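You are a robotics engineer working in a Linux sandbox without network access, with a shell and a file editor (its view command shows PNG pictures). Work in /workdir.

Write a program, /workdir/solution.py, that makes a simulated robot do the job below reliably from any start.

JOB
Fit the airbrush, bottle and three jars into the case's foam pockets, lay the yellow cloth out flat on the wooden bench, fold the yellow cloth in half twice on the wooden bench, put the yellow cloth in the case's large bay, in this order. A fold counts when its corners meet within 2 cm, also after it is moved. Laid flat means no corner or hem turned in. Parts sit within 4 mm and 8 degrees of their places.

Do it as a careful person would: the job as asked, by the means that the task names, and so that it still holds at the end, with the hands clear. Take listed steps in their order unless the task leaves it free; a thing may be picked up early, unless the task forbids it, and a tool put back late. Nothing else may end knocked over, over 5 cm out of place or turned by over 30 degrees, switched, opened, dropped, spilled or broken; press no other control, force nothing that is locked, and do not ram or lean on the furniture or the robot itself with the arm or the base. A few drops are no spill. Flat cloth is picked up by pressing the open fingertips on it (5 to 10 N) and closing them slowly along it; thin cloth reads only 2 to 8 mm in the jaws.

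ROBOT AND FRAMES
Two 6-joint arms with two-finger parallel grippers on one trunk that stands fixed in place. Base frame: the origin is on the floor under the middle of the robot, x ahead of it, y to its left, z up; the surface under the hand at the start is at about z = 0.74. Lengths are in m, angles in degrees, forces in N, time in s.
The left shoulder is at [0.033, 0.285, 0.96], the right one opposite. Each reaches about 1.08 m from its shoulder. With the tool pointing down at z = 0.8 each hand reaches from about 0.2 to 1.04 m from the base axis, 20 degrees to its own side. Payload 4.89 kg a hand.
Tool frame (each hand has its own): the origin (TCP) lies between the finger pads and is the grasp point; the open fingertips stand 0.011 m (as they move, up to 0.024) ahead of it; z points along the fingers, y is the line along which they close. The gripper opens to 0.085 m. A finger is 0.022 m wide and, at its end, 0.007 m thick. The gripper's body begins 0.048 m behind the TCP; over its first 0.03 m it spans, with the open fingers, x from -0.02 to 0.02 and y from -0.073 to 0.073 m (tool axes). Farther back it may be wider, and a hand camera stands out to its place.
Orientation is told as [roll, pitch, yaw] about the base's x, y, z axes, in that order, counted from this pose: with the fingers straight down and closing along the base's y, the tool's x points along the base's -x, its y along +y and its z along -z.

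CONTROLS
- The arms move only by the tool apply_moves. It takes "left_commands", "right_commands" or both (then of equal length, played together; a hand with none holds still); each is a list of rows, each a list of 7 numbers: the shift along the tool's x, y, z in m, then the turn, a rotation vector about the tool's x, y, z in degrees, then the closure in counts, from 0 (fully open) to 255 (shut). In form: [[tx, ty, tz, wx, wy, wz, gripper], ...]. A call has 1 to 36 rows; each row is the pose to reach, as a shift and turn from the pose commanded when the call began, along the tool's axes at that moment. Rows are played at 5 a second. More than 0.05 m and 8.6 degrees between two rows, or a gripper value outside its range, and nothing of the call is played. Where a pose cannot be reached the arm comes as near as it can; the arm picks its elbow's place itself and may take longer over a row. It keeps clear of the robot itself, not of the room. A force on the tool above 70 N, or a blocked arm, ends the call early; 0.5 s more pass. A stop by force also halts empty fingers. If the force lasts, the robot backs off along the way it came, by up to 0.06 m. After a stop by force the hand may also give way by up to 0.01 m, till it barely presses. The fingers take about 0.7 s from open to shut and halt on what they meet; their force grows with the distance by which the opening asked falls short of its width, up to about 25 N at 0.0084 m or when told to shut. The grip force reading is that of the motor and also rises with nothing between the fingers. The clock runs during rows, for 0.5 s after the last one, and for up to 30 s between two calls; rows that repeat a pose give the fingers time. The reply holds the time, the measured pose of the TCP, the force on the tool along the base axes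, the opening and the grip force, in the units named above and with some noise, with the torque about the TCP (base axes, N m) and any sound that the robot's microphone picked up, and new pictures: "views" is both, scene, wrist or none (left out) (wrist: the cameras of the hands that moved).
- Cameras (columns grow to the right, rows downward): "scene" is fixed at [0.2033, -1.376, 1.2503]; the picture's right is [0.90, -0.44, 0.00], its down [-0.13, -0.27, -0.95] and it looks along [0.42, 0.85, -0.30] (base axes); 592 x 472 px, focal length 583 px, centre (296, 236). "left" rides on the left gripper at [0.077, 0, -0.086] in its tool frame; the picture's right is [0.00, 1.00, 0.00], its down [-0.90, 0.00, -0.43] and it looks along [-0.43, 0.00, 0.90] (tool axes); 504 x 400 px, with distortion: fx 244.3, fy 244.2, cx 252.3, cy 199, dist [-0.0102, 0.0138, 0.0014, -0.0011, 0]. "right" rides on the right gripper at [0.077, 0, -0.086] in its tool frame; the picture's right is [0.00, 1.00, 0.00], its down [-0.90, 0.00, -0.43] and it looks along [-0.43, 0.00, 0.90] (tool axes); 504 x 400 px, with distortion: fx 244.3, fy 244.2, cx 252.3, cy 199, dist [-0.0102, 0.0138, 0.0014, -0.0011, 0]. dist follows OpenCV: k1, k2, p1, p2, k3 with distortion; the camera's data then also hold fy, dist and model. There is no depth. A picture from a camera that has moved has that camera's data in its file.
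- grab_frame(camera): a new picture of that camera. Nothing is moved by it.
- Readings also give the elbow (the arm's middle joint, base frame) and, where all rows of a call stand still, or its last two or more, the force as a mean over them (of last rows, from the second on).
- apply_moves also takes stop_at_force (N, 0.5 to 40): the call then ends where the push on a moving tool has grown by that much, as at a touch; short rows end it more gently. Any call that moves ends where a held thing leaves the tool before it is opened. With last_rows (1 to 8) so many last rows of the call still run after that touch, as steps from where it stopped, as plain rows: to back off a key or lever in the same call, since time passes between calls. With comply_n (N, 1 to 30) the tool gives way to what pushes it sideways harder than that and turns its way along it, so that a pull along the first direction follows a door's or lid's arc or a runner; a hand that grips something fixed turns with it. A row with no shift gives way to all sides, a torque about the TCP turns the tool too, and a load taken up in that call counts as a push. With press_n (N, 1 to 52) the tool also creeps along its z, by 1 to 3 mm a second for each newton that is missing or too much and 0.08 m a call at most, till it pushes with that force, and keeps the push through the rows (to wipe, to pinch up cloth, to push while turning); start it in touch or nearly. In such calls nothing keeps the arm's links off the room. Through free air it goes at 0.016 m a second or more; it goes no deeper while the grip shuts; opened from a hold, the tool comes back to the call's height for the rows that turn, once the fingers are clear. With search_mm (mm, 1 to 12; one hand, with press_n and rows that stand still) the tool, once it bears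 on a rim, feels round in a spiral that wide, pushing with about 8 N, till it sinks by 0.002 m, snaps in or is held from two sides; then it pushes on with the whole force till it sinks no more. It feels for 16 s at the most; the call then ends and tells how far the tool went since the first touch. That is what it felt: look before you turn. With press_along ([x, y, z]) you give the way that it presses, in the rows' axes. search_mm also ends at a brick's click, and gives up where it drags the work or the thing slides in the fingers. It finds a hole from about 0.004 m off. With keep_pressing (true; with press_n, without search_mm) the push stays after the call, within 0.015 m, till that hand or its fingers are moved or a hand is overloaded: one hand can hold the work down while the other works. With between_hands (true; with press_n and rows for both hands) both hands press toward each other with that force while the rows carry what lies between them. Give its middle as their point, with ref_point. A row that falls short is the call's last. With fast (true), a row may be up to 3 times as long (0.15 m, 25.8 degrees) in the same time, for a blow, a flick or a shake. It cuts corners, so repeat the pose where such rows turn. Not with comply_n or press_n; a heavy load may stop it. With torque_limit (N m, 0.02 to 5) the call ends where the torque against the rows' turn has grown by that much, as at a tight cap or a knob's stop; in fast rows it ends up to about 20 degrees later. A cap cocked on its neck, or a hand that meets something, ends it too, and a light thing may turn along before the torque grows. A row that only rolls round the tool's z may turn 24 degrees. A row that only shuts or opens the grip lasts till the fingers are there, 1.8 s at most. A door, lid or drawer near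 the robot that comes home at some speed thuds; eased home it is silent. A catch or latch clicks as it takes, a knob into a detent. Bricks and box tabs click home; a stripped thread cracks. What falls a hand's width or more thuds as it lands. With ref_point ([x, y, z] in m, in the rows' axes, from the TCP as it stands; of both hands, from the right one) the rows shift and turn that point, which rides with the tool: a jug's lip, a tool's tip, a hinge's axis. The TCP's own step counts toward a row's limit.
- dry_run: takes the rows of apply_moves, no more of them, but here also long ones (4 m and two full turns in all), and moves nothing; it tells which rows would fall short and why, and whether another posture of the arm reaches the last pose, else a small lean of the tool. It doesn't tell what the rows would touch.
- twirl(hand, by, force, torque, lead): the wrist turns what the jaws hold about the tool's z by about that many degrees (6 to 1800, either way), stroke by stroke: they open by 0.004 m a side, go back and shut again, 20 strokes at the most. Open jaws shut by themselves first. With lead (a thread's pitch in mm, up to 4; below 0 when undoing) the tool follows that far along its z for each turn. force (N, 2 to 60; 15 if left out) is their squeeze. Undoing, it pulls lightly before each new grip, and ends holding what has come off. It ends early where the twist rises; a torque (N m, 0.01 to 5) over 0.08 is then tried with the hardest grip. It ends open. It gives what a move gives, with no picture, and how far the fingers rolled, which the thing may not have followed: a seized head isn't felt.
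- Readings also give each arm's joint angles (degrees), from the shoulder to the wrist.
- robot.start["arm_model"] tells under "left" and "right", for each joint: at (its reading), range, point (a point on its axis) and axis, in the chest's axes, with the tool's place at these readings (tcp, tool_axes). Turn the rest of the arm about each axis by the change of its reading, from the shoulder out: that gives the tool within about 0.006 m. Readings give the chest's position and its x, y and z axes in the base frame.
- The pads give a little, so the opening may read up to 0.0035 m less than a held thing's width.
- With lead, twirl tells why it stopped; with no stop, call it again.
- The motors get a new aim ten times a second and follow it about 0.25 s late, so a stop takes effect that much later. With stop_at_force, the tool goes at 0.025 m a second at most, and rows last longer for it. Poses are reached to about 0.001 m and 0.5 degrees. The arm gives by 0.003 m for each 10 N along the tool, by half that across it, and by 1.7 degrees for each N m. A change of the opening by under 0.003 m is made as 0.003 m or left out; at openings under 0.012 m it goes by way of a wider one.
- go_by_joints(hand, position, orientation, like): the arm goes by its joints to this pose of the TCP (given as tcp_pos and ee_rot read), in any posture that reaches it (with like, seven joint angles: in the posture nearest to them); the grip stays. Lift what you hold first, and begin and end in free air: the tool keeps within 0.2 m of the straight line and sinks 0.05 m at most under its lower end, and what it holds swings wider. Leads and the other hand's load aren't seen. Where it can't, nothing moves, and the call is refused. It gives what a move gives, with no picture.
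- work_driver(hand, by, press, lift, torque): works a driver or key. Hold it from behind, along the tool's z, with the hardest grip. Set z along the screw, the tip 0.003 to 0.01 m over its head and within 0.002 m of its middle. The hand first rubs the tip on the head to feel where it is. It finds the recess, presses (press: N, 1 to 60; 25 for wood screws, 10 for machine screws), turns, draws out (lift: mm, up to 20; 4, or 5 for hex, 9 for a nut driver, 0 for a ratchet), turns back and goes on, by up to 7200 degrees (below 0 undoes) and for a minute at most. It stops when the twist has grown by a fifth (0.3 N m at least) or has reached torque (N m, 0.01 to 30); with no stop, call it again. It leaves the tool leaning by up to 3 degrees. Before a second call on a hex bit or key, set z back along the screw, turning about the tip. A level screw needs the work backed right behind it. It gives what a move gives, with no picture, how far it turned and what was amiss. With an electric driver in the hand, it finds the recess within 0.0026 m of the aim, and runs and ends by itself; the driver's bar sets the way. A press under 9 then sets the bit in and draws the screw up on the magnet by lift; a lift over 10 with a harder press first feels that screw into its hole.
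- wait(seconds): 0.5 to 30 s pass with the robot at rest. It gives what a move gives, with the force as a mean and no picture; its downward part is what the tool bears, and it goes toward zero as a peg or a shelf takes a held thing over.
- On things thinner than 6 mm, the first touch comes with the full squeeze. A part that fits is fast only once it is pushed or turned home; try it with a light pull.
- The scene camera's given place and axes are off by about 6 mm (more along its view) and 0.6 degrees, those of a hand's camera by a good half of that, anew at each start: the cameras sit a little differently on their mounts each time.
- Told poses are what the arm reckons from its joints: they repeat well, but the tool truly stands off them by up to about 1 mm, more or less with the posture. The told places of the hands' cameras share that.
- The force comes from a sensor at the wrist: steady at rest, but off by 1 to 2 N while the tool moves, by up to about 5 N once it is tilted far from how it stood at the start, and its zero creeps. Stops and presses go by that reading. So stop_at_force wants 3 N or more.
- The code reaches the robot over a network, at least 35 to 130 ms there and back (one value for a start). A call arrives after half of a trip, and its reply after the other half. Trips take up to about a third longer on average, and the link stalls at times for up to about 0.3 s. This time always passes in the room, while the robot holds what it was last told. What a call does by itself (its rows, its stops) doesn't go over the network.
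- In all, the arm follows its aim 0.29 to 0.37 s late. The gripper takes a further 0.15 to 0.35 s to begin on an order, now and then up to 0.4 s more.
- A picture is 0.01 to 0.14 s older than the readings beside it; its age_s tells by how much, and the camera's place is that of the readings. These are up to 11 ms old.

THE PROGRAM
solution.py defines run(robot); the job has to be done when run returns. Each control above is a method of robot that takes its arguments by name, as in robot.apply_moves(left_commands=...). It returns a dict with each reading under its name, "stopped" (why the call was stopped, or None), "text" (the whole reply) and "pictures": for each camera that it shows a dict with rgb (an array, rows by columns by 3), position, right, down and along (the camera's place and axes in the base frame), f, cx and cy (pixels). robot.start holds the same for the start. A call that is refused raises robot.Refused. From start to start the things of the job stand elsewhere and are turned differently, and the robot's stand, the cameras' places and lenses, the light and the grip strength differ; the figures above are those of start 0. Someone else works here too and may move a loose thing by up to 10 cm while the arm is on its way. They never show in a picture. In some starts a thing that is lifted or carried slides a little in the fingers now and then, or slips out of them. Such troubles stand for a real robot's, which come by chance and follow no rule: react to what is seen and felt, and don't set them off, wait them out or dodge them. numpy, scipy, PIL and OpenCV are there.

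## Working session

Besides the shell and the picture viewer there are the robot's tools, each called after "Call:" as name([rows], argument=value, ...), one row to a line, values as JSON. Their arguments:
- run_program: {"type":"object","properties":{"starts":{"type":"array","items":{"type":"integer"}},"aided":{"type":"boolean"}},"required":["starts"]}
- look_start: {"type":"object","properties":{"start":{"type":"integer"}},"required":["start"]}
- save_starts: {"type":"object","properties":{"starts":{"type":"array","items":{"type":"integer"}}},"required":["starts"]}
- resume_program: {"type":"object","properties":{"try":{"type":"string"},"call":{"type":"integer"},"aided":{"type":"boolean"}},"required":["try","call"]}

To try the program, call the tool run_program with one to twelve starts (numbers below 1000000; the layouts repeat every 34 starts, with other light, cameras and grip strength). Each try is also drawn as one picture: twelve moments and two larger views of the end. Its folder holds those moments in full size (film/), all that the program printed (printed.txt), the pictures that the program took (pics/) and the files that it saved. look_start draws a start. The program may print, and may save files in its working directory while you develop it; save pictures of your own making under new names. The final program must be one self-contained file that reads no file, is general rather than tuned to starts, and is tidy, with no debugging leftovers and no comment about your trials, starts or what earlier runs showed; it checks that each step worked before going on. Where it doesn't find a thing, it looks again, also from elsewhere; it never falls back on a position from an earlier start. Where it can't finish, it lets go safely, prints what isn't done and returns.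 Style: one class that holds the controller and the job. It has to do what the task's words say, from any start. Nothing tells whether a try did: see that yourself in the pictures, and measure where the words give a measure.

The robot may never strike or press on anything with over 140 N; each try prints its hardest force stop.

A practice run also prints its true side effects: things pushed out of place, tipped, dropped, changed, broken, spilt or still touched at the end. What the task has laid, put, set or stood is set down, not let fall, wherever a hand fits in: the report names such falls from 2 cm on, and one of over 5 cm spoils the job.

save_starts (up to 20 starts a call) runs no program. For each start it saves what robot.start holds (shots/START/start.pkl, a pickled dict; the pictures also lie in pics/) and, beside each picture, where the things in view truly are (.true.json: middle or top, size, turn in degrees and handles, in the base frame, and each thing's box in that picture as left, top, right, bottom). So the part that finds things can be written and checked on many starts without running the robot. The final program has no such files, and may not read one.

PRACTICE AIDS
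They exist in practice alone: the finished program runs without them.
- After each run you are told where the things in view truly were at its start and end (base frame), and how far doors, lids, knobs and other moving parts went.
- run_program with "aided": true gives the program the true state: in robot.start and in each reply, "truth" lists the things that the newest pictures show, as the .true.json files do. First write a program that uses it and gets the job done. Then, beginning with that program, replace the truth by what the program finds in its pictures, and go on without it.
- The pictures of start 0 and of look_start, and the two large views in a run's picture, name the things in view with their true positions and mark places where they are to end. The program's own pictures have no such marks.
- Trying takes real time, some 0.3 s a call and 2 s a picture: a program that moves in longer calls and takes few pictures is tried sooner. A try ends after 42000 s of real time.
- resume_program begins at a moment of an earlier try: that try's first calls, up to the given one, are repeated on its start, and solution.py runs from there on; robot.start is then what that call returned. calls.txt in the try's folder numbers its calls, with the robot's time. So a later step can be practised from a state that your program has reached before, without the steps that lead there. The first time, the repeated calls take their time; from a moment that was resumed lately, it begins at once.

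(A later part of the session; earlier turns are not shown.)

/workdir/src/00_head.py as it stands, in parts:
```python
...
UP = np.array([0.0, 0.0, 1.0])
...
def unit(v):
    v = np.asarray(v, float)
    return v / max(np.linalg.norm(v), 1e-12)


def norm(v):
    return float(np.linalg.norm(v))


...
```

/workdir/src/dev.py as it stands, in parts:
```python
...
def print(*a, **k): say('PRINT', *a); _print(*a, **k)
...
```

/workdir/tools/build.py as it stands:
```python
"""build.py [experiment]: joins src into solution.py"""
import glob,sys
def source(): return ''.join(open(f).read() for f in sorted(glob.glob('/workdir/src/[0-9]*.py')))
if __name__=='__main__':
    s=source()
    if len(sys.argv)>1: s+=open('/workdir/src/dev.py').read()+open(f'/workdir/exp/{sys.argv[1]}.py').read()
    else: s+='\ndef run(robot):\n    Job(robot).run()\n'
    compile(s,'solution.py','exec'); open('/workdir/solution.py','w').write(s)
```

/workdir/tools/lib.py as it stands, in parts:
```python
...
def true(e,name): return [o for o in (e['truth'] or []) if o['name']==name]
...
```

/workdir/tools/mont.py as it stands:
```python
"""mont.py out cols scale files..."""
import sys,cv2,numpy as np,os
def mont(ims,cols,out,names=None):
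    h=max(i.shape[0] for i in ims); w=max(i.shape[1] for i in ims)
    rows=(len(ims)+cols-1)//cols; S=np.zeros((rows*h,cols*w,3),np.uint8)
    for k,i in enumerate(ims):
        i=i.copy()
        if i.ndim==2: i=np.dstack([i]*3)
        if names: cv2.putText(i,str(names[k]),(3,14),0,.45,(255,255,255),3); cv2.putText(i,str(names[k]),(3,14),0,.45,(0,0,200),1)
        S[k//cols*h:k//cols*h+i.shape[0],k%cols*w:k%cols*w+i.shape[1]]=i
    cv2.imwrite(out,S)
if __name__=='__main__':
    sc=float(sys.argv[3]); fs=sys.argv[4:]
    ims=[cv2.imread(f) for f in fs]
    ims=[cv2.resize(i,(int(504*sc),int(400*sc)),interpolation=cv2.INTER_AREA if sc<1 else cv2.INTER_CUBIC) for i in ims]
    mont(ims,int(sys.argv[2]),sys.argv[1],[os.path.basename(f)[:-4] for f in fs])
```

```bash
cd /workdir; cat tools/lib.py | head -60; cat tools/brief.py; python3 tools/brief.py 025 2>&1 | cut -c1-600
```

```text
import pickle,json,sys,glob,os
sys.path.insert(0,'/workdir/tools')
from mont import mont
import build
exec(build.source())
class Pic(dict):
    def __missing__(s,k):
        if k!='rgb': raise KeyError(k)
        return np.ascontiguousarray(cv2.imread(s['file'])[...,::-1])
def log(run):
    d=f'/workdir/runs/{run}'
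    if os.path.exists(d+'/log.pkl'): return woods(pickle.load(open(d+'/log.pkl','rb')))
    f=open(d+'/log2.pkl','rb'); L=[]
    try:
        while 1: L.append(pickle.load(f))
    except EOFError: pass
    files=sorted((x for x in glob.glob(d+'/pics/*.png') if not os.path.basename(x).startswith('000_')),key=lambda x:int(os.path.basename(x).split('_')[0]))
    if not glob.glob(d+'/pics/000_*'): files=files[len(files)-len(L):]
    for e,x in zip(L,files): e['pic']=Pic(e['pic'],file=x); assert e['cam'] in os.path.basename(x)
    L=L[:len(files)]
    W={e['cam']:e['wood'] for e in L if e['wood'] is not None}
    for e in L:
        if e['wood'] is None: e['wood']=W.get(e['cam'])
    return L
def bgr(v,sc=1):
    im=np.ascontiguousarray(v.rgb[...,::-1]); return im if sc==1 else cv2.resize(im,None,fx=sc,fy=sc,interpolation=cv2.INTER_AREA if sc<1 else cv2.INTER_CUBIC)
def true(e,name): return [o for o in (e['truth'] or []) if o['name']==name]
def corners_on(e,sc=1):
    v=as_view(e['pic']); im=bgr(v,sc); c=true(e,'yellow cloth')
    if c:
        for k,p in enumerate(project(v,c[0]['own_corners'])*sc):
            cv2.circle(im,tuple(map(int,p)),4,(0,0,255),1); cv2.putText(im,str(k),(int(p[0])+5,int(p[1])),0,.4,(255,0,0),1)
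    return im
def topview(e,mid,half=.22,res=.001,z=.742,mark=True):
    v=as_view(e['pic']); n=int(2*half/res); u=(np.arange(n)-n/2)*res
    P=np.stack(np.broadcast_arrays(mid[0]-u[:,None],mid[1]-u[None,:],z),-1); px=project(v,P).astype(np.float32)
    im=cv2.remap(bgr(v),px[...,0],px[...,1],cv2.INTER_CUBIC); c=true(e,'yellow cloth')
    if c and mark:
        for k,p in enumerate(c[0]['own_corners']):
            q=(int(n/2-(p[1]-mid[1])/res),int(n/2-(p[0]-mid[0])/res)); cv2.circle(im,q,3,(0,0,255),1); cv2.putText(im,f'{k}:{round((p[2]-.74)*1000)}',(q[0]+4,q[1]-3),0,.35,(255,0,0),1)
    return im
def cloth_top(e,half=.22,res=.0012): return topview(e,true(e,'yellow cloth')[0]['centre'],half,res)
def rect(v,mid,yaw,hx,hy,res,z):
    """top view in a frame: x right, y up"""
    x=np.arange(-hx,hx,res); y=np.arange(hy,-hy,-res); X,Y=np.meshgrid(x,y)
    P=at_height(mid,z)+X[...,None]*toward(yaw)+Y[...,None]*toward(yaw+90); px=project(v,P).astype(np.float32)
    return cv2.remap(bgr(v),px[...,0],px[...,1],cv2.INTER_CUBIC)
def gamma(im,g=.6): return (255*(im/255.)**g).astype(np.uint8)

def rpose(r,h): return np.array(r[h+'_tcp_pos']),tool(*r[h+'_ee_rot'])
def mounts(s):
    f=f'/workdir/v/mount{s}.pkl'
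    if not os.path.exists(f):
        st=pickle.load(open(f'/workdir/shots/{s}/start.pkl','rb')); M={'scene':np.zeros(6)}
        for h in HANDS:
            v=in_tool_axes(as_view(st['pictures'][h]),rpose(st,h)); V=[v]
            if s<12: V+=[Record(**{**vars(v),'rgb':e['pic']['rgb']}) for e in log(f'009_start{s}') if e['cam']==h and e['tag']=='survey']
            M[h],q=mount_error(V); M[h+'q']=q
        pickle.dump(M,open(f,'wb'))
    return pickle.load(open(f,'rb'))
"""One line a cloth step."""
import sys,re,glob
run=sys.argv[1]
for d in [f'runs/{run}_start{s}' for s in sys.argv[2:]] or sorted(glob.glob(f'runs/{run}_start*')):
    out=[]
    for l in open(d+'/dev.txt'):
        w=l.split()
        if l.startswith('DRAG'): out.append(w[1][:4]+re.search(r'out (\S+)',l)[1]+('L' if 'lean 22' in l else '')+('1' if 0 else ''))
        elif l.startswith('TUG'): out.append('T'+(w[3]+'/'+w[-1] if w[1]=='True' else 'x'))
        elif l.startswith('PINCH') and w[2]=='False': out.append('MISS'+w[1])
        elif l.startswith('PINCH scoop'): out.append('scoop')
        elif l.startswith('SHAPE'): out.append(f'#{w[1]}:{w[3]}')
        elif l.startswith('NEAT') and 'True' in l: out.append(f'<{w[1]}{w[4][0]}{w[6][0]}>')
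        elif l.startswith('PRINT') and out: out.append('!'+' '.join(w[3:7]))
    print(d[-7:],' '.join(out))
start21 #63:0.22 open['left', #77:0.42 spre170L #81:0.61 open['left', #91:0.49 spre170L #95:0.77 spre-30 #99:0.66 open['left', #109:0.56 spre170L #113:0.87 T-13/75 #114:0.94 T-16/68 #115:0.99 <0FT> spre-20 #119:1.00 Tx Tx !time is up')
start35 #84:0.19 open['left', #94:0.49 spre-180L #98:0.46 open['left', #108:0.58 spre-180L #112:0.99 T-10/101 #114:1.01 <0TT> fold-90 #118:0.52 <1TT> scoop #123:0.26 <2TT> scoop #128:0.23 open['left', #154:0.49 !time is up')
start36 #83:0.19 open['left', #93:0.47 MISSspread #96:0.49 spre170L #100:0.37 open['left', #110:0.56 spre170L #114:0.92 T-7/83 #115:1.02 <0TT> fold-90 #119:0.52 <1TT> MISSscoop #123:0.52 <1TF> MISSscoop #127:0.52 <1TT> MISSscoop #131:0.52 <1TT> MISSscoop #135:0.52 <1TT> !time is up')
start39 #55:0.20 open['left', #65:0.55 spre-20 #69:0.70 spre160L #73:0.77 T-13/63 #74:0.83 spre-10 #78:0.91 Tx Tx spre160L #82:0.94 Tx Tx spre160L #86:0.92 Tx T-97/62 #87:0.99 T-5/81 #88:1.01 <0TT> fold90 #92:0.52 <1TT> scoop #97:0.26 <2TT> scoop #102:0.24 <2FT> open['left', #124:0.47 spre-30 !time is up')
start41 #61:0.18 open['left', #71:0.56 spre-10 #75:0.74 spre170L #79:0.75 Tx spre170L #83:0.87 T2/39 #84:1.02 <0TT> fold-90 #88:0.53 <1TT> scoop #93:0.26 <2TT> scoop #98:0.27 open['left',L #117:0.45 spre-10 #121:0.71 open['left',L #131:0.48 !time is up')
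start42 #221:0.16 open['left', #239:0.59 spre-180 #243:0.83 Tx spre-20 #247:0.97 T170/78 #249:1.02 Tx spre-20 #253:0.88 Tx spre-180 #257:0.85 Tx spre-20 !time is up')
start43 #67:0.20 open['left', #82:0.51 spre-180 #86:0.46 open['left', #96:0.43 spre-180L #100:0.74 spre-20 #104:0.69 spre-180 #108:0.85 T-9/79 #109:1.01 <0FT> T-6/101 #110:1.02 <0FT> MISSspread #113:0.98 spre-20 !time is up')
start44 #120:0.17 open['left', #139:0.48 spre-180L #143:0.46 open['left', #153:0.51 spre-180L #157:0.48 open['left', #167:0.52 spre-180L #171:0.80 spre-10 #175:0.88 T161/81 #176:0.92 T161/46 #177:0.92 !time is up')
start47 #67:0.20 open['left', #77:0.48 spre-180L #81:0.75 spre0 #85:0.74 T174/73 #86:0.82 spre-180L #90:0.79 T8/53 #91:0.92 T99/55 #92:0.92 spre-180L #96:0.88 T10/36 #97:1.02 <0TT> fold-90 #101:0.52 <1TT> MISSscoop #105:0.51 <1TT> scoop #110:0.25 <2TT> scoop #115:0.25 open['left', #135:0.42 spre-180L #140:0.44 !time is up')
start48 #69:0.17 open['left', #79:0.43 spre0 #83:0.75 spre-180 #87:0.84 Tx spre0 #91:0.82 T-178/68 #92:0.83 spre-180 #97:0.89 Tx spre0 #101:0.86 T178/73 #102:1.02 <0TT> fold90 #106:0.53 <1TT> MISSscoop #110:0.53 <1TT> scoop #115:0.26 <2TT> MISSscoop #120:0.19 !time is up')
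start50 #65:0.19 !the cloth has slipped #72:0.28 open['left', #82:0.47 spre-180L #86:0.82 spre170L #90:0.82 T-10/67 #91:0.82 spre0 #95:0.76 T180/54 #96:0.92 T-180/42 #97:0.97 spre0 #101:0.81 T179/64 #102:0.98 T-2/54 #103:0.97 spre170L #107:0.91 T-6/65 #108:0.98 Tx spre-180L #112:0.85 Tx spre0 #116:0.76 T-177/59 #117:0.78 spre-180L #121:0.78 T1/60 #122:0.82 spre0 #126:0.81 T179/64 #127:0.98 T179/53 #128:0.98 !time is up')
start56 #93:0.18 open['left', #112:0.37 spre170L #117:0.34 open['left', #127:0.39 spre170L #131:0.52 open['left', #141:0.46 spre170L #145:0.50 open['left', #155:0.45 spre170L #159:0.49 !time is up')
```

```bash
cd /workdir; cat > tools/t_tri.py <<'E'
import sys,re,glob; sys.path.insert(0,'/workdir/tools')
from lib import *
from PIL import Image, ImageDraw
def raw(d):
    f=open(d+'/log2.pkl','rb'); L=[]
    try:
        while 1: L.append(pickle.load(f))
    except EOFError: pass
    return L
for run in sys.argv[1:]:
  for d in sorted(glob.glob(f'runs/{run}_start*')):
    L=raw(d); lines=open(d+'/dev.txt').read().split('\n'); state=0
    for l in lines:
        w=l.split()
        if l.startswith('DRAG open_out'): state=1; out=float(re.search(r'out (\S+)',l)[1])
        elif state==1 and l.startswith('SHAPE'): k=int(w[1]); a0=w[3]; tp=l.split('tips')[1]
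        elif state==1 and l.startswith('PINCH spread'):
            g=eval(re.search(r'\[\(.*?\)\]',l)[0])[0]; p=np.array([*g[1],0])/1000; hold={'l':'right','r':'left'}[g[0]]
            C=np.array(true(L[k],'yellow cloth')[0]['own_corners']); H=np.array(L[k]['reading'][hold+'_tcp_pos'])
            a=int(np.linalg.norm(C-H,axis=1).argmin()); c=(a+2)%4
            y=unit((C[a]-C[c])*[1,1,0]); x=np.cross(y,UP); x*=np.sign(x@(C[(a+1)%4]-C[a])); m=(C[a]+C[c])/2
            f=lambda q:[int(round(1000*v)) for v in ((q-m)@x,(q-m)@y)]
            e=L[k+1] if 'pinched' in L[k+1]['tag'] else None
            txt=f'{d[-7:]} #{k} {a0} diag {norm(C[a]-C[c])*1000:.0f} held {norm((C[a]-H)[:2])*1000:.0f} B {f(C[(a+1)%4])} z{(C[(a+1)%4][2]-.74)*1000:.0f} D {f(C[(a+3)%4])} z{(C[(a+3)%4][2]-.74)*1000:.0f} pinch {f(p)} {w[-1]} {w[2]}'
            if w[2]=='True': state=2
            else: print(txt)
        elif state==2 and l.startswith('SHAPE'): print(txt,'->',w[3]); state=0
E
timeout 200 python3 tools/t_tri.py 025 014 013 2>&1 | cut -c1-170
```

```text
Traceback (most recent call last):
  File "/workdir/tools/t_tri.py", line 15, in <module>
    if l.startswith('DRAG open_out'): state=1; out=float(re.search(r'out (\S+)',l)[1])
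                                                   ~~~~~^^^^^^^^^^^^^^^^^^^^^^^^^^^^^^
ValueError: could not convert string to float: "['left',"
```

```bash
cd /workdir; sed -i "s/; out=float(re.search(r'out (\\\\S+)',l)\[1\])//" tools/t_tri.py; timeout 200 python3 tools/t_tri.py 025 014 013 2>&1 | cut -c1-170
```

```text
start21 #77 0.42 diag 372 held 10 B [139, 116] z1 D [116, -38] z1 pinch [128, -67] w=2.4 True -> 0.61
start21 #91 0.49 diag 410 held 20 B [228, 30] z1 D [145, -22] z2 pinch [204, 0] w=4.8 True -> 0.77
start21 #109 0.56 diag 428 held 17 B [172, 5] z2 D [245, 11] z11 pinch [208, -7] w=2.4 True -> 0.87
start35 #94 0.49 diag 441 held 24 B [208, 41] z1 D [192, -34] z2 pinch [172, 21] w=2.9 True -> 0.46
start35 #108 0.58 diag 433 held 23 B [242, 15] z1 D [171, 9] z3 pinch [201, -2] w=2.4 True -> 0.99
start36 #93 0.47 diag 421 held 21 B [167, 49] z4 D [198, -44] z1 pinch [156, -52] w=0.0 False
start36 #96 0.49 diag 430 held 21 B [155, 45] z2 D [182, -48] z1 pinch [139, -52] w=3.5 True -> 0.37
start36 #110 0.56 diag 427 held 25 B [174, 33] z2 D [251, 9] z1 pinch [213, -7] w=3.1 True -> 0.92
start39 #65 0.55 diag 445 held 31 B [155, 5] z2 D [218, 31] z2 pinch [179, 7] w=2.4 True -> 0.70
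start41 #71 0.56 diag 409 held 16 B [250, 2] z1 D [162, -11] z1 pinch [212, -12] w=2.4 True -> 0.74
start41 #117 0.45 diag 416 held 41 B [8, 88] z54 D [-227, -13] z1 pinch [-187, -28] w=2.4 True -> 0.71
start42 #239 0.59 diag 438 held 8 B [249, 5] z3 D [178, -16] z1 pinch [207, -12] w=2.4 True -> 0.83
start43 #82 0.51 diag 410 held 19 B [190, -36] z1 D [176, 74] z1 pinch [145, -42] w=2.3 True -> 0.46
start43 #96 0.43 diag 408 held 16 B [95, -72] z1 D [198, 51] z6 pinch [164, 23] w=2.3 True -> 0.74
start44 #139 0.48 diag 412 held 17 B [201, 49] z1 D [204, -37] z1 pinch [167, 23] w=3.6 True -> 0.46
start44 #153 0.51 diag 428 held 21 B [201, 44] z1 D [180, -45] z1 pinch [163, 20] w=2.5 True -> 0.48
start44 #167 0.52 diag 418 held 22 B [247, 13] z1 D [197, 18] z2 pinch [207, -6] w=3.2 True -> 0.80
start47 #77 0.48 diag 417 held 14 B [244, -1] z1 D [179, -7] z3 pinch [202, -18] w=2.6 True -> 0.75
start47 #135 0.42 diag 400 held 16 B [180, 38] z1 D [224, -30] z1 pinch [180, -40] w=3.5 True -> 0.44
start48 #79 0.43 diag 393 held 22 B [134, 36] z1 D [115, 16] z1 pinch [159, 31] w=8.0 True -> 0.75
start50 #82 0.47 diag 452 held 40 B [73, 16] z1 D [206, -23] z7 pinch [165, -34] w=2.5 True -> 0.82
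start56 #112 0.37 diag 413 held 29 B [101, 1] z1 D [50, -56] z1 pinch [121, -12] w=4.4 True -> 0.34
start56 #127 0.39 diag 419 held 17 B [183, 59] z5 D [121, -20] z1 pinch [153, 33] w=2.3 True -> 0.52
start56 #141 0.46 diag 424 held 21 B [174, -1] z13 D [186, 3] z1 pinch [172, -16] w=3.2 True -> 0.50
start56 #155 0.45 diag 437 held 23 B [177, 11] z13 D [200, 22] z1 pinch [181, 12] w=3.2 True -> 0.49
start15 #77 0.53 diag 422 held 20 B [248, 13] z1 D [204, 18] z2 pinch [212, -1] w=2.4 True -> 0.82
start16 #100 0.54 diag 442 held 31 B [185, 10] z2 D [244, 4] z5 pinch [204, -15] w=2.3 True -> 0.88
start18 #179 0.49 diag 431 held 23 B [191, 47] z8 D [167, -52] z1 pinch [155, 23] w=2.4 True -> 0.85
start19 #81 0.50 diag 416 held 31 B [183, -4] z13 D [244, 17] z3 pinch [207, -3] w=2.7 True -> 0.64
start19 #95 0.47 diag 421 held 17 B [198, 60] z1 D [207, -38] z1 pinch [163, 32] w=3.5 True -> 0.41
start19 #109 0.49 diag 422 held 23 B [209, 46] z1 D [190, -35] z4 pinch [172, 25] w=2.3 True -> 0.73
start20 #80 0.48 diag 399 held 16 B [185, 80] z1 D [180, -32] z1 pinch [158, -39] w=2.0 True -> 0.80
start21 #82 0.56 diag 427 held 23 B [56, 16] z1 D [247, 14] z1 pinch [210, -7] w=2.4 True -> 0.88
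start22 #107 0.55 diag 414 held 30 B [243, 19] z1 D [170, 27] z1 pinch [203, -3] w=2.3 True -> 0.85
start23 #79 0.54 diag 416 held 20 B [169, -3] z18 D [247, -4] z3 pinch [202, -21] w=2.4 True -> 0.80
start42 #123 0.40 diag 397 held 24 B [201, 23] z1 D [209, 48] z3 pinch [174, 17] w=3.5 True -> 0.68
start46 #77 0.45 diag 401 held 17 B [177, 26] z1 D [243, -2] z1 pinch [203, -19] w=2.4 True -> 0.84
start47 #86 0.55 diag 392 held 18 B [248, -6] z2 D [167, -26] z4 pinch [208, -25] w=2.6 True -> 0.67
start47 #104 0.49 diag 403 held 9 B [211, -26] z1 D [189, 68] z1 pinch [167, -37] w=2.6 True -> 0.87
_start1 #119 0.59 diag 443 held 2 B [169, -26] z4 D [246, 4] z1 pinch [205, -13] w=2.3 True -> 0.91
start10 #110 0.52 diag 424 held 14 B [135, -3] z1 D [244, 9] z1 pinch [206, -9] w=2.3 True -> 0.87
start11 #68 0.52 diag 414 held 74 B [117, 74] z7 D [234, 35] z1 pinch [195, 15] w=2.3 True -> 0.58
start11 #94 0.49 diag 406 held 48 B [125, 66] z18 D [229, 17] z1 pinch [190, 0] w=3.2 True -> 0.73
start12 #88 0.49 diag 428 held 21 B [206, -41] z1 D [195, 57] z2 pinch [159, 31] w=2.4 True -> 0.93
start14 #98 0.47 diag 402 held 26 B [194, -30] z1 D [93, 111] z1 pinch [149, -39] w=2.7 True -> 0.77
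start15 #117 0.49 diag 416 held 16 B [228, 32] z1 D [110, -103] z4 pinch [190, 15] w=2.4 True -> 0.83
_start3 #83 0.54 diag 412 held 29 B [175, 27] z2 D [246, 22] z2 pinch [207, 3] w=2.6 True -> 0.59
_start3 #103 0.49 diag 420 held 15 B [215, 35] z1 D [236, -2] z5 pinch [193, -19] w=3.2 True -> 0.46
_start4 #93 0.50 diag 418 held 21 B [212, -29] z1 D [189, 42] z9 pinch [172, -38] w=2.5 True -> 0.46
_start5 #70 0.54 diag 414 held 32 B [250, 15] z1 D [141, 12] z1 pinch [209, -5] w=2.6 True -> 0.78
_start6 #70 0.57 diag 428 held 23 B [249, 0] z1 D [162, -8] z8 pinch [211, -18] w=2.9 True -> 0.75
_start7 #80 0.51 diag 430 held 27 B [240, 17] z1 D [162, 5] z2 pinch [200, -3] w=2.2 True -> 0.72
_start9 #98 0.57 diag 434 held 20 B [248, 4] z4 D [174, -6] z1 pinch [206, -15] w=2.4 True -> 0.85
```

```bash
cd /workdir; for s in 35 36 39 41 47 48; do echo "== $s"; awk '/DRAG fold_once/{f=1} f' runs/025_start$s/dev.txt | grep -E "^   \[|look|SHAPE" | sed -n 1,12p | cut -c1-60 | tr '\n' ';' | cut -c1-700; echo; done; cat exp/r2.py; cat exp/queue.txt | tail -3; sed -n 1,5p runs/025_start41/calls.txt; cat tools/build.py
```

```text
== 35
   [563 1038/4108] l [0.7264, 0.2645, 0.9332] [-0.3, -0.1, 0;  look 116 scene hanging call 565;   [566 1043/4163] l [0.727, 0.0651, 0.7719] [0.1, 0.0, 0.2];  look 117 left dragged call 568;   [569 1046/4188] l [0.7273, 0.0428, 0.7712] [0.2, 0.0, 0.2;   [570 1048/4191] l [0.727, 0.0435, 0.8904] [0.1, 0.0, 0.2];   [571 1051/4195] l [0.573, 0.1337, 1.15] [-0.3, 0.1, 0.2] ;  look 118 left see_cloth see_cloth call 573;SHAPE 118 area 0.52 sure 1.00 size [337.7 169.1] ex 3.1 lack;   [574 1056/4205] l [0.7381, 0.1746, 0.8902] [-2.5, 0.1, -8;   [575 1058/4208] l [0.7385, 0.1744, 0.7878] [-2.0, 0.0, -8;   [576 1060/4215] l [0.7378, 0.1747, 0.7695] [-2.0, 0.0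, -8;

== 36
   [583 1085/4698] l [0.7205, 0.188, 0.9333] [-0.2, -0.1, 0.;  look 117 scene hanging call 585;   [586 1089/4741] l [0.7197, -0.0125, 0.7712] [-0.1, -0.1, ;  look 118 left dragged call 588;   [589 1092/4765] l [0.7204, -0.0338, 0.7708] [0.1, 0.3, 0.;   [590 1094/4770] l [0.7199, -0.0342, 0.8896] [0.0, 0.1, 0.;   [591 1097/4777] l [0.5635, 0.0576, 1.1495] [-0.3, -0.3, 0;  look 119 left see_cloth see_cloth call 593;SHAPE 119 area 0.52 sure 1.00 size [336.8 168.7] ex 3.1 lack;   [594 1101/4786] l [0.4184, 0.0959, 0.8904] [2.1, 0.3, -88;   [595 1104/4789] l [0.4195, 0.0938, 0.7881] [2.3, 0.1, -88;   [596 1106/4796] l [0.4186, 0.0942, 0.7693] [2.3, 0.1, -89;

== 39
   [438 848/4086] l [0.7943, -0.0235, 0.9348] [-0.3, -0.3, -;  look 90 scene hanging call 440;   [441 853/4143] l [0.7921, 0.1753, 0.7714] [-0.2, -0.1, 0.;  look 91 left dragged call 443;   [444 856/4167] l [0.7918, 0.1976, 0.7716] [-0.2, -0.1, 0.;   [445 858/4170] l [0.792, 0.1976, 0.8896] [0.0, 0.3, 0.2] ;   [446 861/4175] l [0.6391, 0.1031, 1.1496] [0.1, 0.0, 0.2];  look 92 left see_cloth see_cloth call 448;SHAPE 92 area 0.52 sure 1.00 size [168.3 337.7] ex 3.1 lack ;   [449 866/4184] l [0.8054, 0.1813, 0.8908] [-2.1, 0.1, -90;   [450 868/4187] l [0.8047, 0.1808, 0.7876] [-2.1, 0.1, -90;   [451 870/4195] l [0.8048, 0.1808, 0.7692] [-2.5, -0.1, -9;

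== 41
   [426 811/3434] l [0.7937, 0.2498, 0.9336] [-0.2, 0.2, 0.2;  look 86 scene hanging call 428;   [429 816/3474] l [0.7953, 0.0507, 0.7714] [0.2, -0.2, 0.1;  look 87 left dragged call 431;   [432 819/3504] l [0.7945, 0.0284, 0.7706] [0.3, -0.1, 0.1;   [433 821/3509] l [0.7953, 0.0284, 0.8905] [-0.2, 0.1, 0.1;   [434 824/3515] l [0.6387, 0.12, 1.1495] [-0.2, 0.0, 0.1] ;  look 88 left see_cloth see_cloth call 436;SHAPE 88 area 0.53 sure 1.00 size [337.7 169.8] ex 3.4 lack ;   [437 830/3527] l [0.8001, 0.1643, 0.8904] [-2.3, 0.2, -87;   [438 833/3533] l [0.8004, 0.1629, 0.7883] [-2.3, 0.2, -87;   [439 835/3542] l [0.8007, 0.163, 0.769] [-2.0, -0.1, -87.;

== 47
   [528 1043/3856] l [0.7421, 0.1984, 0.9332] [0.1, -0.1, 0.;  look 99 scene hanging call 530;   [531 1048/3892] l [0.7411, -0.0008, 0.7719] [-0.3, 0.0, -;  look 100 left dragged call 533;   [534 1050/3914] l [0.7409, -0.0228, 0.7714] [-0.3, 0.0, -;   [535 1052/3919] l [0.7414, -0.0233, 0.8905] [0.1, -0.2, -;   [536 1055/3925] l [0.5876, 0.0701, 1.1505] [0.0, 0.1, 0.0;  look 101 left see_cloth see_cloth call 538;SHAPE 101 area 0.52 sure 1.00 size [168.1 337.9] ex 3.5 lack;   [539 1059/3933] l [0.4425, 0.1104, 0.8902] [2.2, 0.0, -90;   [540 1062/3937] l [0.4428, 0.1109, 0.7877] [2.1, 0.0, -90;   [541 1063/3943] l [0.4433, 0.1107, 0.7697] [2.6, 0.0, -90;

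== 48
   [536 1017/4349] l [0.428, -0.151, 0.9335] [-0.1, 0.2, 0.0;  look 104 scene hanging call 538;   [539 1022/4389] l [0.4287, 0.049, 0.7716] [0.2, -0.1, -0.;  look 105 left dragged call 541;   [542 1025/4413] l [0.4292, 0.0709, 0.7717] [0.0, -0.1, -0;   [543 1026/4417] l [0.4289, 0.0711, 0.8897] [0.0, -0.1, -0;   [544 1029/4420] l [0.4192, 0.4193, 1.0205] [-0.2, 0.0, -4;  look 106 right see_cloth see_cloth call 546;SHAPE 106 area 0.53 sure 1.00 size [338.9 172.1] ex 3.0 lack;   [547 1033/4426] l [0.4208, 0.0598, 0.8893] [2.4, 0.2, -89;   [548 1035/4430] l [0.4205, 0.0596, 0.788] [2.4, 0.2, -90.;   [549 1037/4435] l [0.42, 0.0597, 0.7686] [2.3, -0.3, -90.;

exec(open('/workdir/exp/r0.py').read())
def scoop(j, stands, out, opening, thick, force=8, most=20, rows=10):
    widths = np.interp(np.arange(rows + 2), [0, rows], [opening, 0])
    ways = {h: [on_edge(at_height(p, j.ground(p) + thick), R, out, min(np.degrees(np.arcsin(thick / (w + .007))), most), w) for w in widths] for h, (p, R) in stands.items()}
    j.touch_down({h: w[0] for h, w in ways.items()}, opening, force)
    j.play({h: [(p + j.pose(h)[0] - way[0][0], R) for p, R in way[:1] + way[:-1]] for h, way in ways.items()}, {h: [j.counts(w) for w in widths] for h in ways}, press_n=force)
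    j.shift(list(ways), .02 * UP, speed=.06); j.look(list(ways)[-1], 'scooped'); print('w', mm([j.opening(h) for h in ways])); rel(j, 'scooped', list(ways)[-1])
def stands(j, places, out, opening):
    return [{h: (places[h], R) for h, (p, R) in g.items()} for g in j.grip_choices({h: (p + opening / 2 * out, out) for h, p in places.items()}, opening)]
def iron(j, st, out, layers, wide=.062, force=6):
    j.touch_down({h: on_edge(at_height(p, j.ground(p) + .001 * layers), R, out, 0) for h, (p, R) in st.items()}, 0, force)
    j.rub(list(st), (0, wide), wide / 2 * out, force, 8); j.rise(list(st))
def classic(j, d=.036, gap=.008, end=-1, ins=(.010, .127), lean=25, thick=.0024, short=.003, ironed=True, then=None, most=20, force=8):
    S, a, b = strip(j); a = a * np.sign(a[0]) * -end; opening = d + gap
    E = S - (.167 - d) * a
    st = stands(j, {'left': E - ins[0] * b, 'right': E - ins[1] * b}, -a, opening)[0]
    scoop(j, st, -a, opening, thick, force, most=most)
    C = j.corners(); near = C[np.argsort(C @ a)[:2]]
    if near[:, 2].min() < .747: print('missed', mm(near[:, 2] - .74)); return
    r = .167 - d - short / 2
    way = lambda h, t: on_edge(at_height(st[h][0] + (r - r * np.cos(t)) * a, .74 + .011 + .6 * r * np.sin(t)), st[h][1], a, np.interp(t, [0, np.pi], [-most, lean]))
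    j.move({h: [way(h, t) for t in np.radians([30, 60, 90, 120, 150, 180])] for h in HANDS}, speed=.13)
    j.release(HANDS, a, .05); j.cloth_at = S + .08 * (a - b)
    if ironed:
        j.look('right', 'released'); C = j.corners(); print('released', mm(C - [*C.mean(0)[:2], .74]).round().astype(int).tolist())
        iron(j, {h: (S + (.167 - .052) * a - i * b, st[h][1]) for h, i in zip(HANDS, (.02, .148))}, a, 4)
    sh = result(j, 'fold2')
    if then: stow(j, sh, a, b, **then)
def stow(j, sh, a, b, side='hem', d=.042, gap=.01, inset=.055, thick=.004, lean=20, wide=.044, ironed=True, most=20, force=8):
    box = bounds(sh); snap = lambda v: box.axes[:, np.argmax(np.abs(v @ box.axes))] * np.sign(v @ box.axes[:, np.argmax(np.abs(v @ box.axes))])
    way, other = map(snap, {'hem': (a, -b), 'open': (-b, a), 'apex': (-a, b), 'spine': (-a, -b)}[side]); size = lambda v: box.size @ np.abs(v @ box.axes)[:2]
    opening, depth, hand = d + gap, size(way) - d, 'right'
    offset = (size(way) / 2 - d) * way + (size(other) / 2 - inset) * other
    outs = [0, 180]
    if side == 'apex':
        corner = size(way) / 2 * way + size(other) / 2 * other; way = unit(way + other); offset = corner - d * way; depth = 2 * norm(corner) - d; outs = [45, 135, 225, 315]
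    bay = j.case[0] + j.case[1] @ BAY_MIDDLE; facing = heading(way)
    lays = [Record(st=st, grips={hand: on_edge(at_height(st[hand][0], .75), st[hand][1], way, 0)}, hold=j.in_frame(st, facing), out=out, swing=wrap(out - facing), depth=depth, slide=.035,
                   end=bay + turn(UP, out - facing) @ offset, height=.04, lean=0) for st in stands(j, {hand: box.middle + offset}, way, opening) for out in heading(j.case[1][:, 0]) + np.array(outs)]
    lay = next(filter(j.can_lay, sorted(lays, key=lambda lay: abs(lay.swing)))); out = toward(lay.out); print('swing', round(lay.swing))
    p, R = lay.st[hand]; scoop(j, lay.st, way, opening, thick, force, most=most)
    points = j.drag_way(lay)[hand]; height = .84 + depth + FINGER_REACH + .04
    j.move({hand: [(at_height(p - .3 * depth * way, .74 + .7 * depth + FINGER_REACH), R), (at_height(p - .7 * depth * way, .74 + depth + FINGER_REACH), R), (at_height(p - .7 * depth * way, height), R)]}, speed=.12); j.look('scene', 'lifted'); rel(j, 'lifted', hand)
    j.carry_to({hand: (at_height(points[0][0], height), points[0][1])}); R = points[-1][1]
    j.move({hand: points[:1]}, speed=.12); j.look('scene', 'hanging')
    j.move({hand: points[1:3] + [on_edge(at_height(lay.end - .02 * out, .744 + .024), R, out, lean), on_edge(at_height(lay.end, .744 + .014), R, out, lean)]}, speed=.11); j.look(hand, 'dragged')
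    j.release([hand], out, wide); j.cloth_at = at_height(bay, .74); sh = result(j, 'stowed'); print('in bay', j.in_bay(sh))
    if ironed:
        iron(j, {hand: (bay + turn(UP, lay.swing) @ ((size(way) / 2 - .056) * way + (size(other) / 2 - .02) * other), R)}, out, 4); result(j, 'ironed')
1 1.8 s apply_moves
2 2.8 s wait
3 2.8 s grab_frame
4 3.9 s wait
5 4.0 s grab_frame
"""build.py [experiment]: joins src into solution.py"""
import glob,sys
def source(): return ''.join(open(f).read() for f in sorted(glob.glob('/workdir/src/[0-9]*.py')))
if __name__=='__main__':
    s=source()
    if len(sys.argv)>1: s+=open('/workdir/src/dev.py').read()+open(f'/workdir/exp/{sys.argv[1]}.py').read()
    else: s+='\ndef run(robot):\n    Job(robot).run()\n'
    compile(s,'solution.py','exec'); open('/workdir/solution.py','w').write(s)
```

```bash
cd /workdir; for s in 35 39 41; do echo "== $s"; awk '/DRAG fold_once/{f=1} f' runs/025_start$s/dev.txt | grep -E " (press|scoop) " | head -8 | sed -E 's/\[[-0-9., ]+\] \[[-0-9., ]+\] w/w/g' | cut -c1-260; done; cat tools/fake.py | head -50
```

```text
== 35
   [577 1062/4228] l w=0.0451 F=[-1.5, 1.8, 10.0] T=[-0.15, -0.02, 0.01] | r w=0.0448 F=[0.2, -0.5, 10.4] T=[0.08, 0.12, 0.04] press touch_down lee 0.021 
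   [578 1066/4255] l w=0.0064 F=[1.4, -1.9, 10.1] T=[0.04, -0.19, 0.02] | r w=0.0131 F=[6.3, 0.2, 9.3] T=[0.03, -0.08, 0.03] scoop scoop lee 0.021 
PINCH scoop True [('l', [715.0, 174.0]), ('r', [717.0, 57.0])] out 1 w=6.4 w=12.5
   [594 1088/4391] l w=0.0 F=[-0.2, 0.7, 2.3] T=[-0.09, -0.06, 0.01] | r w=0.0 F=[-1.3, -1.5, 7.4] T=[-0.03, 0.08, 0.01] press touch_down lee 0.033 
   [609 1119/4526] l w=0.0755 F=[-2.0, 1.9, 10.4] T=[-0.12, -0.01, 0.0] press touch_down lee 0.053 
   [610 1123/4562] l w=0.008 F=[-3.7, 1.8, 7.3] T=[-0.13, -0.21, -0.01] scoop scoop lee 0.046 
PINCH scoop True [('l', [447.0, 159.0])] out 177 w=6.7
   [627 1154/4771] r w=0.0608 F=[0.3, -0.1, 6.4] T=[0.0, -0.11, 0.01] press touch_down lee 0.031 
== 39
   [452 872/4205] l w=0.0449 F=[-1.2, 1.5, 10.5] T=[0.03, -0.18, 0.03] | r w=0.0449 F=[0.4, 0.1, 9.9] T=[-0.04, 0.16, -0.01] press touch_down lee 0.021 
   [453 876/4235] l w=0.0065 F=[3.3, -0.5, 9.6] T=[0.02, -0.18, -0.01] | r w=0.006 F=[2.4, 2.1, 9.5] T=[-0.08, -0.02, 0.0] scoop scoop lee 0.020 
PINCH scoop True [('l', [782.0, 181.0]), ('r', [781.0, 64.0])] out -0 w=6.5 w=5.3
   [469 898/4404] l w=0.0 F=[-0.8, 0.6, 3.4] T=[-0.03, -0.1, 0.03] | r w=0.0 F=[-0.7, -0.1, 5.4] T=[-0.12, 0.03, 0.0] press touch_down lee 0.034 
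   [484 929/4541] r w=0.0763 F=[1.7, -1.4, 9.7] T=[-0.04, -0.44, -0.05] press touch_down lee 0.053 
   [485 932/4563] r w=0.0668 F=[-19.7, -3.2, 9.8] T=[0.01, -0.57, -0.17] scoop scoop lee 0.044 stopped in row 12 (right hand): the held thing left the tool; the comm
PINCH scoop True [('r', [506.0, 77.0])] out -179 w=9.2
   [502 964/4795] r w=0.06 F=[0.4, 0.1, 5.0] T=[-0.02, 0.04, 0.02] press touch_down lee 0.031 
== 41
   [440 837/3558] l w=0.0444 F=[-0.4, 2.0, 9.5] T=[-0.18, 0.21, -0.02] | r w=0.0444 F=[-0.8, -0.8, 10.2] T=[-0.02, 0.0, 0.04] press touch_down lee 0.021 
   [441 840/3594] l w=0.006 F=[3.0, 1.2, 9.4] T=[-0.2, 0.04, 0.03] | r w=0.0064 F=[3.4, 1.6, 8.0] T=[0.02, -0.13, 0.03] scoop scoop lee 0.020 
PINCH scoop True [('l', [777.0, 162.0]), ('r', [783.0, 45.0])] out 3 w=6.0 w=6.4
   [457 862/3772] l w=0.0 F=[-0.7, 1.3, 6.3] T=[-0.11, 0.09, 0.0] | r w=0.0 F=[-1.4, -0.6, 7.0] T=[-0.02, -0.07, 0.02] press touch_down lee 0.032 
   [472 894/3889] r w=0.076 F=[0.7, -2.0, 9.7] T=[-0.02, -0.53, -0.06] press touch_down lee 0.053 
   [473 898/3919] r w=0.064 F=[-65.7, -3.1, -3.0] T=[-0.02, 0.82, -0.7] scoop scoop lee 0.045 
PINCH scoop True [('r', [502.0, 138.0])] out -178 w=53.6
   [490 927/4140] r w=0.0603 F=[-0.9, -0.2, 6.2] T=[0.01, 0.06, 0.03] press touch_down lee 0.026 
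"""Runs solution.py against a kinematic stand-in (no physics) to catch slips in the code."""
import pickle,json,sys,os,numpy as np
from scipy.spatial.transform import Rotation as Ro
class Fake:
    class Refused(Exception): pass
    def __init__(s,n,pics=None):
        s.start=pickle.load(open(f'/workdir/shots/{n}/start.pkl','rb')); s.start['truth']=json.load(open(f'/workdir/shots/{n}/pics/000_scene.true.json'))['things']
        s.r={k:v for k,v in s.start.items() if k not in('pictures','arm_model')}; s.r['text']=''; s.r['stopped']=None
    def apply_moves(s,left_commands=None,right_commands=None,fast=False,**k):
        D=np.diag([-1.,1,-1])
        for h,c in(('left',left_commands),('right',right_commands)):
            if c is None: continue
            a=np.array([[0]*7]+c); m=3 if fast else 1
            assert len(c)<=36 and np.linalg.norm(np.diff(a[:,:3],axis=0),axis=1).max()<=.05*m,('step',np.linalg.norm(np.diff(a[:,:3],axis=0),axis=1).max())
            rs=Ro.from_rotvec(a[:,3:6],degrees=True); t=np.degrees((rs[:-1].inv()*rs[1:]).magnitude()).max(); assert t<=8.6*m,('turn',t)
            R=Ro.from_euler('xyz',s.r[h+'_ee_rot'],degrees=True).as_matrix()@D
            s.r[h+'_tcp_pos']=(s.r[h+'_tcp_pos']+R@a[-1,:3]).round(4).tolist()
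            s.r[h+'_ee_rot']=Ro.from_matrix(R@rs[-1].as_matrix()@D).as_euler('xyz',degrees=True).round(1).tolist()
            s.r[h+'_gripper_width']=round(max(.0853*(1-a[-1,6]/255),.002),4); n=len(c)
        s.r['clock']+=n*.2+.6
        return dict(s.r)
    def wait(s,seconds): s.r['clock']+=seconds; return dict(s.r)
    def grab_frame(s,camera): return dict(pictures=s.start['pictures'],truth=s.start['truth'],text='',stopped=None)
```

```bash
cd /workdir; cat exp/r0.py; cat exp/r1.py | head -30; sed -n 430,440p runs/025_start41/calls.txt; cat tools/dry2.py; cat tools/t_raw.py tools/t_sel.py; grep -E "^(CASE|PUSH)" runs/025_start41/dev.txt | tail -4
```

```text
def restore(j, run='014_start46'):
    f = open(f'/workdir/runs/{run}/log2.pkl', 'rb'); L = []
    try:
        while 1: L.append(pickle.load(f))
    except EOFError: pass
    for e in L:
        if e['wood'] is not None: j.wood[e['cam']] = e['wood']; j.mount[e['cam']] = e['mount']
    j.bench = Record(near=.45, far=1.24, right=-.6, left=.59)
    j.case = np.array([.684, -.4355, .74]), turn(UP, -160.2)
    j.boxes = {'case': box_at(j.case[0], -160.2, CASE_SIZE, .74 + CASE_SIZE[2]), 'board': box_at((.603, .325), -79, BOARD_SIZE, .748),
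               'shirt': box_at((.947, .382), 0, (.25, .28), .81, .08)}
    j.packed = set(range(5)); j.note_packed()
    j.cloth_at = at_height(j.true('yellow cloth')[0]['centre'], .74); j.why = 'fold'
def peek(j, point, course, hand='right', far=.2, pitch=-28, high=.13):
    R = tool(0, pitch, course); p = at_height(point, .74 + high) - far * toward(course) - R @ CAMERA_PLACE
    j.travel({hand: (p, R)}, brisk=True, opening=FULL_OPENING)
def rel(j, tag, hand):
    C = j.corners(); p, R = j.pose(hand); say('REL', tag, 'w', mm(j.opening(hand)), mm((C - p) @ R).round().tolist(), 'spread %.0f' % (1000 * j.state().spread))
def result(j, tag):
    sh = j.see_cloth(.3, 1); C = j.corners(); b = bounds(sh)
    print(tag, 'spread %.0f' % (1000 * j.state().spread), mm(C - [*C.mean(0)[:2], .74]).round().astype(int).tolist(), 'size', mm(b.size).round()); return sh
def strip(j):
    C = j.corners(); a = unit((C[1] + C[2] - C[0] - C[3]) * [1, 1, 0]); b = np.cross(UP, a); b *= np.sign(b @ (j.cloth_at - C.mean(0)))
    return at_height(C.mean(0), 0) + .165 * b, a, b
def finish2(j, hand, a, depth, height=.034):
    grips = {hand: j.pose(hand)}
    lay = j.plan_lay([(grips, heading(a)), (grips, heading(-a))], oblong(depth, .165, .165), depth, slide=.06, height=height)
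    j.go(hand, at_height(j.pose(hand)[0], .74 + depth + FINGER_REACH + .03), speed=.14)
    fold(j, lay); j.release([hand], toward(lay.out)); return toward(lay.out)
def fold(j, lay): j.drag(lay)
def experiment(j):
    q = open('/workdir/exp/queue.txt').read().strip().split('\n'); open('/workdir/exp/queue.txt', 'w').write('\n'.join(q[1:]))
    j.limit = 1500; restore(j); print(q[0]); j.tell('start'); eval(q[0], globals(), dict(j=j)); print('real', round(time.time() - j.t0))
exec(open('/workdir/exp/r0.py').read())
def classic(j, d=.036, gap=.008, lean=2, force=6, end=-1, rows=8, arc=.6, ins=(.014, .15), then=None):
    S, a, b = strip(j); a = a * np.sign(a[0]) * -end; opening = d + gap; j.pinch_rows = rows
    E = S - .167 * a + (d - opening / 2) * a
    g = j.grip_choices({'left': (E - ins[0] * b, a), 'right': (E - ins[1] * b, a)}, opening)[0]
    g = {h: leaned(p, opening, -a, lean) for h, p in g.items()}
    j.pinch(g, opening, force, opening / 2 * a); print('w', mm([j.opening(h) for h in HANDS])); rel(j, 'pinched', 'right')
    C = j.corners(); near = C[np.argsort(C @ a)[:2]]
    if near[:, 2].min() < .749: print('missed', mm(near[:, 2] - .74)); return
    r = .167 - d; P = {h: j.pose(h) for h in HANDS}
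    way = lambda h, t: (at_height(P[h][0] + (r - r * np.cos(t)) * a - .001 * a * t / np.pi, .74 + FINGER_REACH + .009 + arc * r * np.sin(t)), P[h][1])
    j.move({h: [way(h, t) for t in np.radians([30, 60, 90, 120, 150, 180])] for h in HANDS}, speed=.13)
    j.release(HANDS, a, .06); j.cloth_at = S + .08 * (a - b); sh = result(j, 'fold2')
    if then: stow(j, sh, a, b, **then)
def stow(j, sh, a, b, side='spine', d=.05, gap=.012, lean=3.5, force=10, flip=True, along=0, wide=.044):
    box = bounds(sh); way = {'spine': -a, 'hem': a, 'open': -b}[side]; k = int(np.argmax(np.abs(way @ box.axes))); way = box.axes[:, k] * np.sign(way @ box.axes[:, k])
    opening, depth = d + gap, box.size[k] - d; hand = 'right'; j.pinch_rows = 10
    place = box.middle + (box.size[k] / 2 - d + opening / 2) * way - along * b
    bay = j.case[0] + j.case[1] @ BAY_MIDDLE; facing = heading(-way if flip else way)
    holds = [{hand: leaned(g[hand], opening, way, lean)} for g in j.grip_choices({hand: (place, way)}, opening)]
    lays = [Record(grips=g, hold=j.in_frame({hand: (g[hand][0], tool(yaw=heading(-g[hand][1][:, 0])))}, facing), out=out, swing=wrap(out - facing), depth=depth, slide=.035,
                   end=bay + (box.size[k] / 2 - d) * toward(out) - along * turn(UP, out - facing) @ b, height=.037, lean=0) for g in holds for out in heading(j.case[1][:, 0]) + np.array([0, 180])]
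    lay = next(filter(j.can_lay, sorted(lays, key=lambda lay: abs(lay.swing))))
    p, R = lay.grips[hand]; j.pinch(lay.grips, opening, force, -opening / 2 * way); print('w', mm(j.opening(hand))); rel(j, 'scooped', hand)
    start = j.drag_way(lay)[hand][0]; height = .84 + depth + FINGER_REACH + .02
    j.move({hand: [(at_height(p - .7 * depth * way, .74 + depth + FINGER_REACH), R), (at_height(p - .7 * depth * way, height), R)]}, speed=.12); j.look('scene', 'lifted'); rel(j, 'lifted', hand)
    j.carry_to({hand: (at_height(start[0], height), start[1])}); j.why = 'stow'; fold(j, lay)
    j.release([hand], toward(lay.out), wide); j.cloth_at = at_height(bay, .74); sh = result(j, 'stowed'); print('in bay', j.in_bay(sh))
430 816.7 s wait
431 816.7 s grab_frame
432 819.1 s apply_moves
433 821.0 s apply_moves
434 824.1 s apply_moves
435 825.2 s wait
436 825.2 s grab_frame
437 829.8 s apply_moves
438 833.0 s apply_moves
439 835.0 s apply_moves
440 836.9 s apply_moves
"""Plans the whole cloth job on a kinematic stand-in with made-up cloth shapes."""
exec(open('/workdir/tools/lib.py').read()); from fake import Fake; import time,traceback
def poly_shape(C):
    C=np.array(C)*[1,1,0]; rim=along_lines(np.stack([C,np.roll(C,-1,0)],1),.0016)[0]
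    g=np.stack(np.mgrid[0:1.3:SHAPE_STEP,-.7:.7:SHAPE_STEP,0:1],-1)[:,:,0]; m=np.zeros(g.shape[:2],np.uint8)
    cv2.fillPoly(m,[np.int32((C[:,:2]+[0,.7])/SHAPE_STEP)[:,::-1]],1); m=m>0
    return Record(rim=rim,sure=np.ones(len(rim),bool),inner=g[m],middle=g[m].mean(0),area=m.sum()*SHAPE_STEP**2,shade=lambda p:0*p[...,0])
def rect_at(mid,yaw,l,w): return mid+np.array([(1,1,0),(-1,1,0),(-1,-1,0),(1,-1,0)])*[l/2,w/2,0]@turn(UP,yaw).T
hanging_tip=lambda v,r:Record(length=.41,grip=np.array([-.07,-.01,.388]),along=toward(85),miss=0)
ROT=float(os.environ.get('ROT',0)); AGAIN=int(os.environ.get('AGAIN',0))
yellow=lambda v:np.ones(5000,bool)
class Dry(Job):
    def __init__(s,n):
        super().__init__(Fake(n)); T=things(n); get=lambda k:[o for o in T if o['name']==k][0]; b=get('wooden bench')['top']
        s.bench=Record(near=b[0]-.395,far=b[0]+.395,left=b[1]+.595,right=b[1]-.595); o=get('airbrush case')
        s.case=at_height(o['centre'],.74),turn(UP,o['yaw']); s.boxes['case']=box_at(o['centre'],o['yaw'],CASE_SIZE,.7715)
        o=get('airbrush board'); s.boxes['board']=box_at(o['centre'],o['yaw'],BOARD_SIZE,.748); s.boxes['shirt']=box_at([b[0]+.11,b[1]+.387],0,[.25,.26],.792,.1)
        s.homes={k:x.middle for k,x in s.boxes.items()}; s.packed=set(range(5)); s.cloth_at=at_height(get('yellow cloth')['centre'],.74)
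        s.C=s.cloth_at+.08*RING; s.out=[]; s.n=0; s.bad=[]; s.state=0
    def survey(s): pass
    def check_case(s,*a): return True
    def tug(s,sh,side):
        m=s.cloth_at; ok=super().tug(sh,side); s.out.append(f"tug{int(ok)}"+f"/{1000*norm(s.cloth_at-m):.0f}"*ok)
        if ok: s.C=rect_at(s.cloth_at,heading(side.inward),.335,.335); s.out.append(f'free {1000*s.free(np.array(poly_shape(s.C).rim)).min():.0f}')
        return ok
    def scoop(s,*a): super().scoop(*a); return True
    def fold_again(s,sh,sp):
        b=bounds(sh); r=super().fold_again(sh,sp); s.out.append('turn %s'%(r and round(heading(-r[1]))))
        if r: s.C=rect_at(b.middle-.0835*r[1],heading(r[1]),.168,.168)
        return r
    def stow(s,sh,sp):
        p=s.plan_stow(bounds(sh),sp); r=super().stow(sh,sp); s.out.append('stow '+str(p and (list(p.stands)[0][0],round(heading(p.frame[:,0])),round(wrap(heading(p.out)-heading(s.case[1][:,0]))))))
        if r: s.C=rect_at(s.cloth_at,heading(r[1]),.168,.168)
        return r
    def look(s,c): return Record(origin=np.zeros(3),axes=np.eye(3),seen=True)
    def see_cloth(s,*a,**k):
        hand,(pose,)=s.over(s.cloth_at,s.top+(a[0] if a else .41),(-.01,)); s.come({hand:pose},FULL_OPENING); return poly_shape(s.C)
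    def push(s,name,away): m=s.boxes[name].middle; super().push(name,away); s.out.append('P'+name[0])
    def drag(s,lay):
        super().drag(lay); f=sys._getframe(1).f_code.co_name; o=toward(lay.out); a=toward(lay.out+90); back=lay.end-lay.depth*o
        s.out.append(f"{f[:4]}{len(lay.hold)}:{lay.out:.0f}/{lay.swing:.0f}{'L'*(lay.lean>0)} {1000*getattr(lay,'gap',0):.0f}")
        if f=='open_out': s.C=[lay.end+.233*a,lay.end-.233*a,lay.end-.233*o]
        if f=='spread':
            s.n+=1; s.C=rect_at(lay.end+(-.24+.15)*o,lay.out+ROT,.29,.333)
            if s.n==1 and AGAIN: C=s.C; s.C=[c for i in range(4) for c in ([C[i]] if i!=2 else [C[i]+.1*unit(C[i-1]-C[i]),C[i]+.1*unit(C[(i+1)%4]-C[i])])]
        if f=='fold_once': s.C=rect_at(back+.0825*o,lay.out,.167,.335)
    def play(s,poses,closures=None,**o):
        lee=s.leeway(poses)
        n='/'.join(sys._getframe(k).f_code.co_name for k in(2,3,4))
        if lee<.003 and 'push' not in n: s.bad.append((n,round(lee,3)))
        return super().play(poses,closures,**o)
import signal
def boom(*a): raise TimeoutError('too long')
signal.signal(signal.SIGALRM,boom)
for n in map(int,sys.argv[1:]):
    j=Dry(n); t=time.process_time(); signal.alarm(int(os.environ.get('T',30)))
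    try: j.make_room(); j.put_cloth_away()
    except Exception as e: print('  !!',repr(e)[:80],[f.name for f in traceback.extract_tb(e.__traceback__)][2:8])
    print(n,round(j.reading['clock']),'cpu',round(time.process_time()-t),' | '.join(j.out)[:330],str(j.bad)[:120],flush=True)
"""t_raw.py run:start:i,j,k ... : whole pictures"""
exec(open('/workdir/tools/lib.py').read())
N=int(os.environ.get('N',6)); S=float(os.environ.get('SC',.6)); ims=[]
for a in sys.argv[1:]:
    run,s,ii=a.split(':'); L=log(f'{run}_start{s}')
    for i in map(int,ii.split(',')):
        e=L[i]; im=corners_on(e) if true(e,'yellow cloth') else bgr(as_view(e['pic'])); im=np.ascontiguousarray(cv2.resize(im,(int(504*S),int(400*S)))); cv2.putText(im,f'{s}:{i} {e["tag"][:14]} {e["cam"][0]}',(2,12),0,.45,(0,0,255),1); ims.append(im)
ims+=[np.zeros_like(ims[0])]*(-len(ims)%N)
cv2.imwrite('/workdir/v/a.png',np.vstack([np.hstack(ims[k:k+N]) for k in range(0,len(ims),N)]))
"""t_sel.py run:start:i,j,k ... : top views of chosen looks"""
exec(open('/workdir/tools/lib.py').read())
N=int(os.environ.get('N',8)); S=int(os.environ.get('S',220)); H=float(os.environ.get('H',.23)); ims=[]
for a in sys.argv[1:]:
    run,s,idx=a.split(':'); L=log(f'{run}_start{s}')
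    for i in idx.split(','):
        e=L[int(i.split('=')[0])]; c=true(e,'yellow cloth')[0]
        im=np.ascontiguousarray(cv2.resize(topview(e,c['centre'],H,2*H/S)[:S,:S],(S,S))); cv2.putText(im,f'{s}:{i}',(2,12),0,.45,(0,0,255),1); ims.append(im)
ims+=[np.zeros_like(ims[0])]*(-len(ims)%N)
cv2.imwrite('/workdir/v/a.png',np.vstack([np.hstack(ims[k:k+N]) for k in range(0,len(ims),N)]))
CASE True [ 0.6854 -0.1927  0.74  ] 174.84343932333883 [0.4 1.3] -0.2
PUSH board [ 0.  37.8  0. ]
CASE True [ 0.6859 -0.1943  0.74  ] 174.75106323496433 [ 0.9 -0.3] -0.2
CASE True [ 0.6858 -0.1938  0.74  ] 174.8138769084779 [0.8 0.2] -0.2
```

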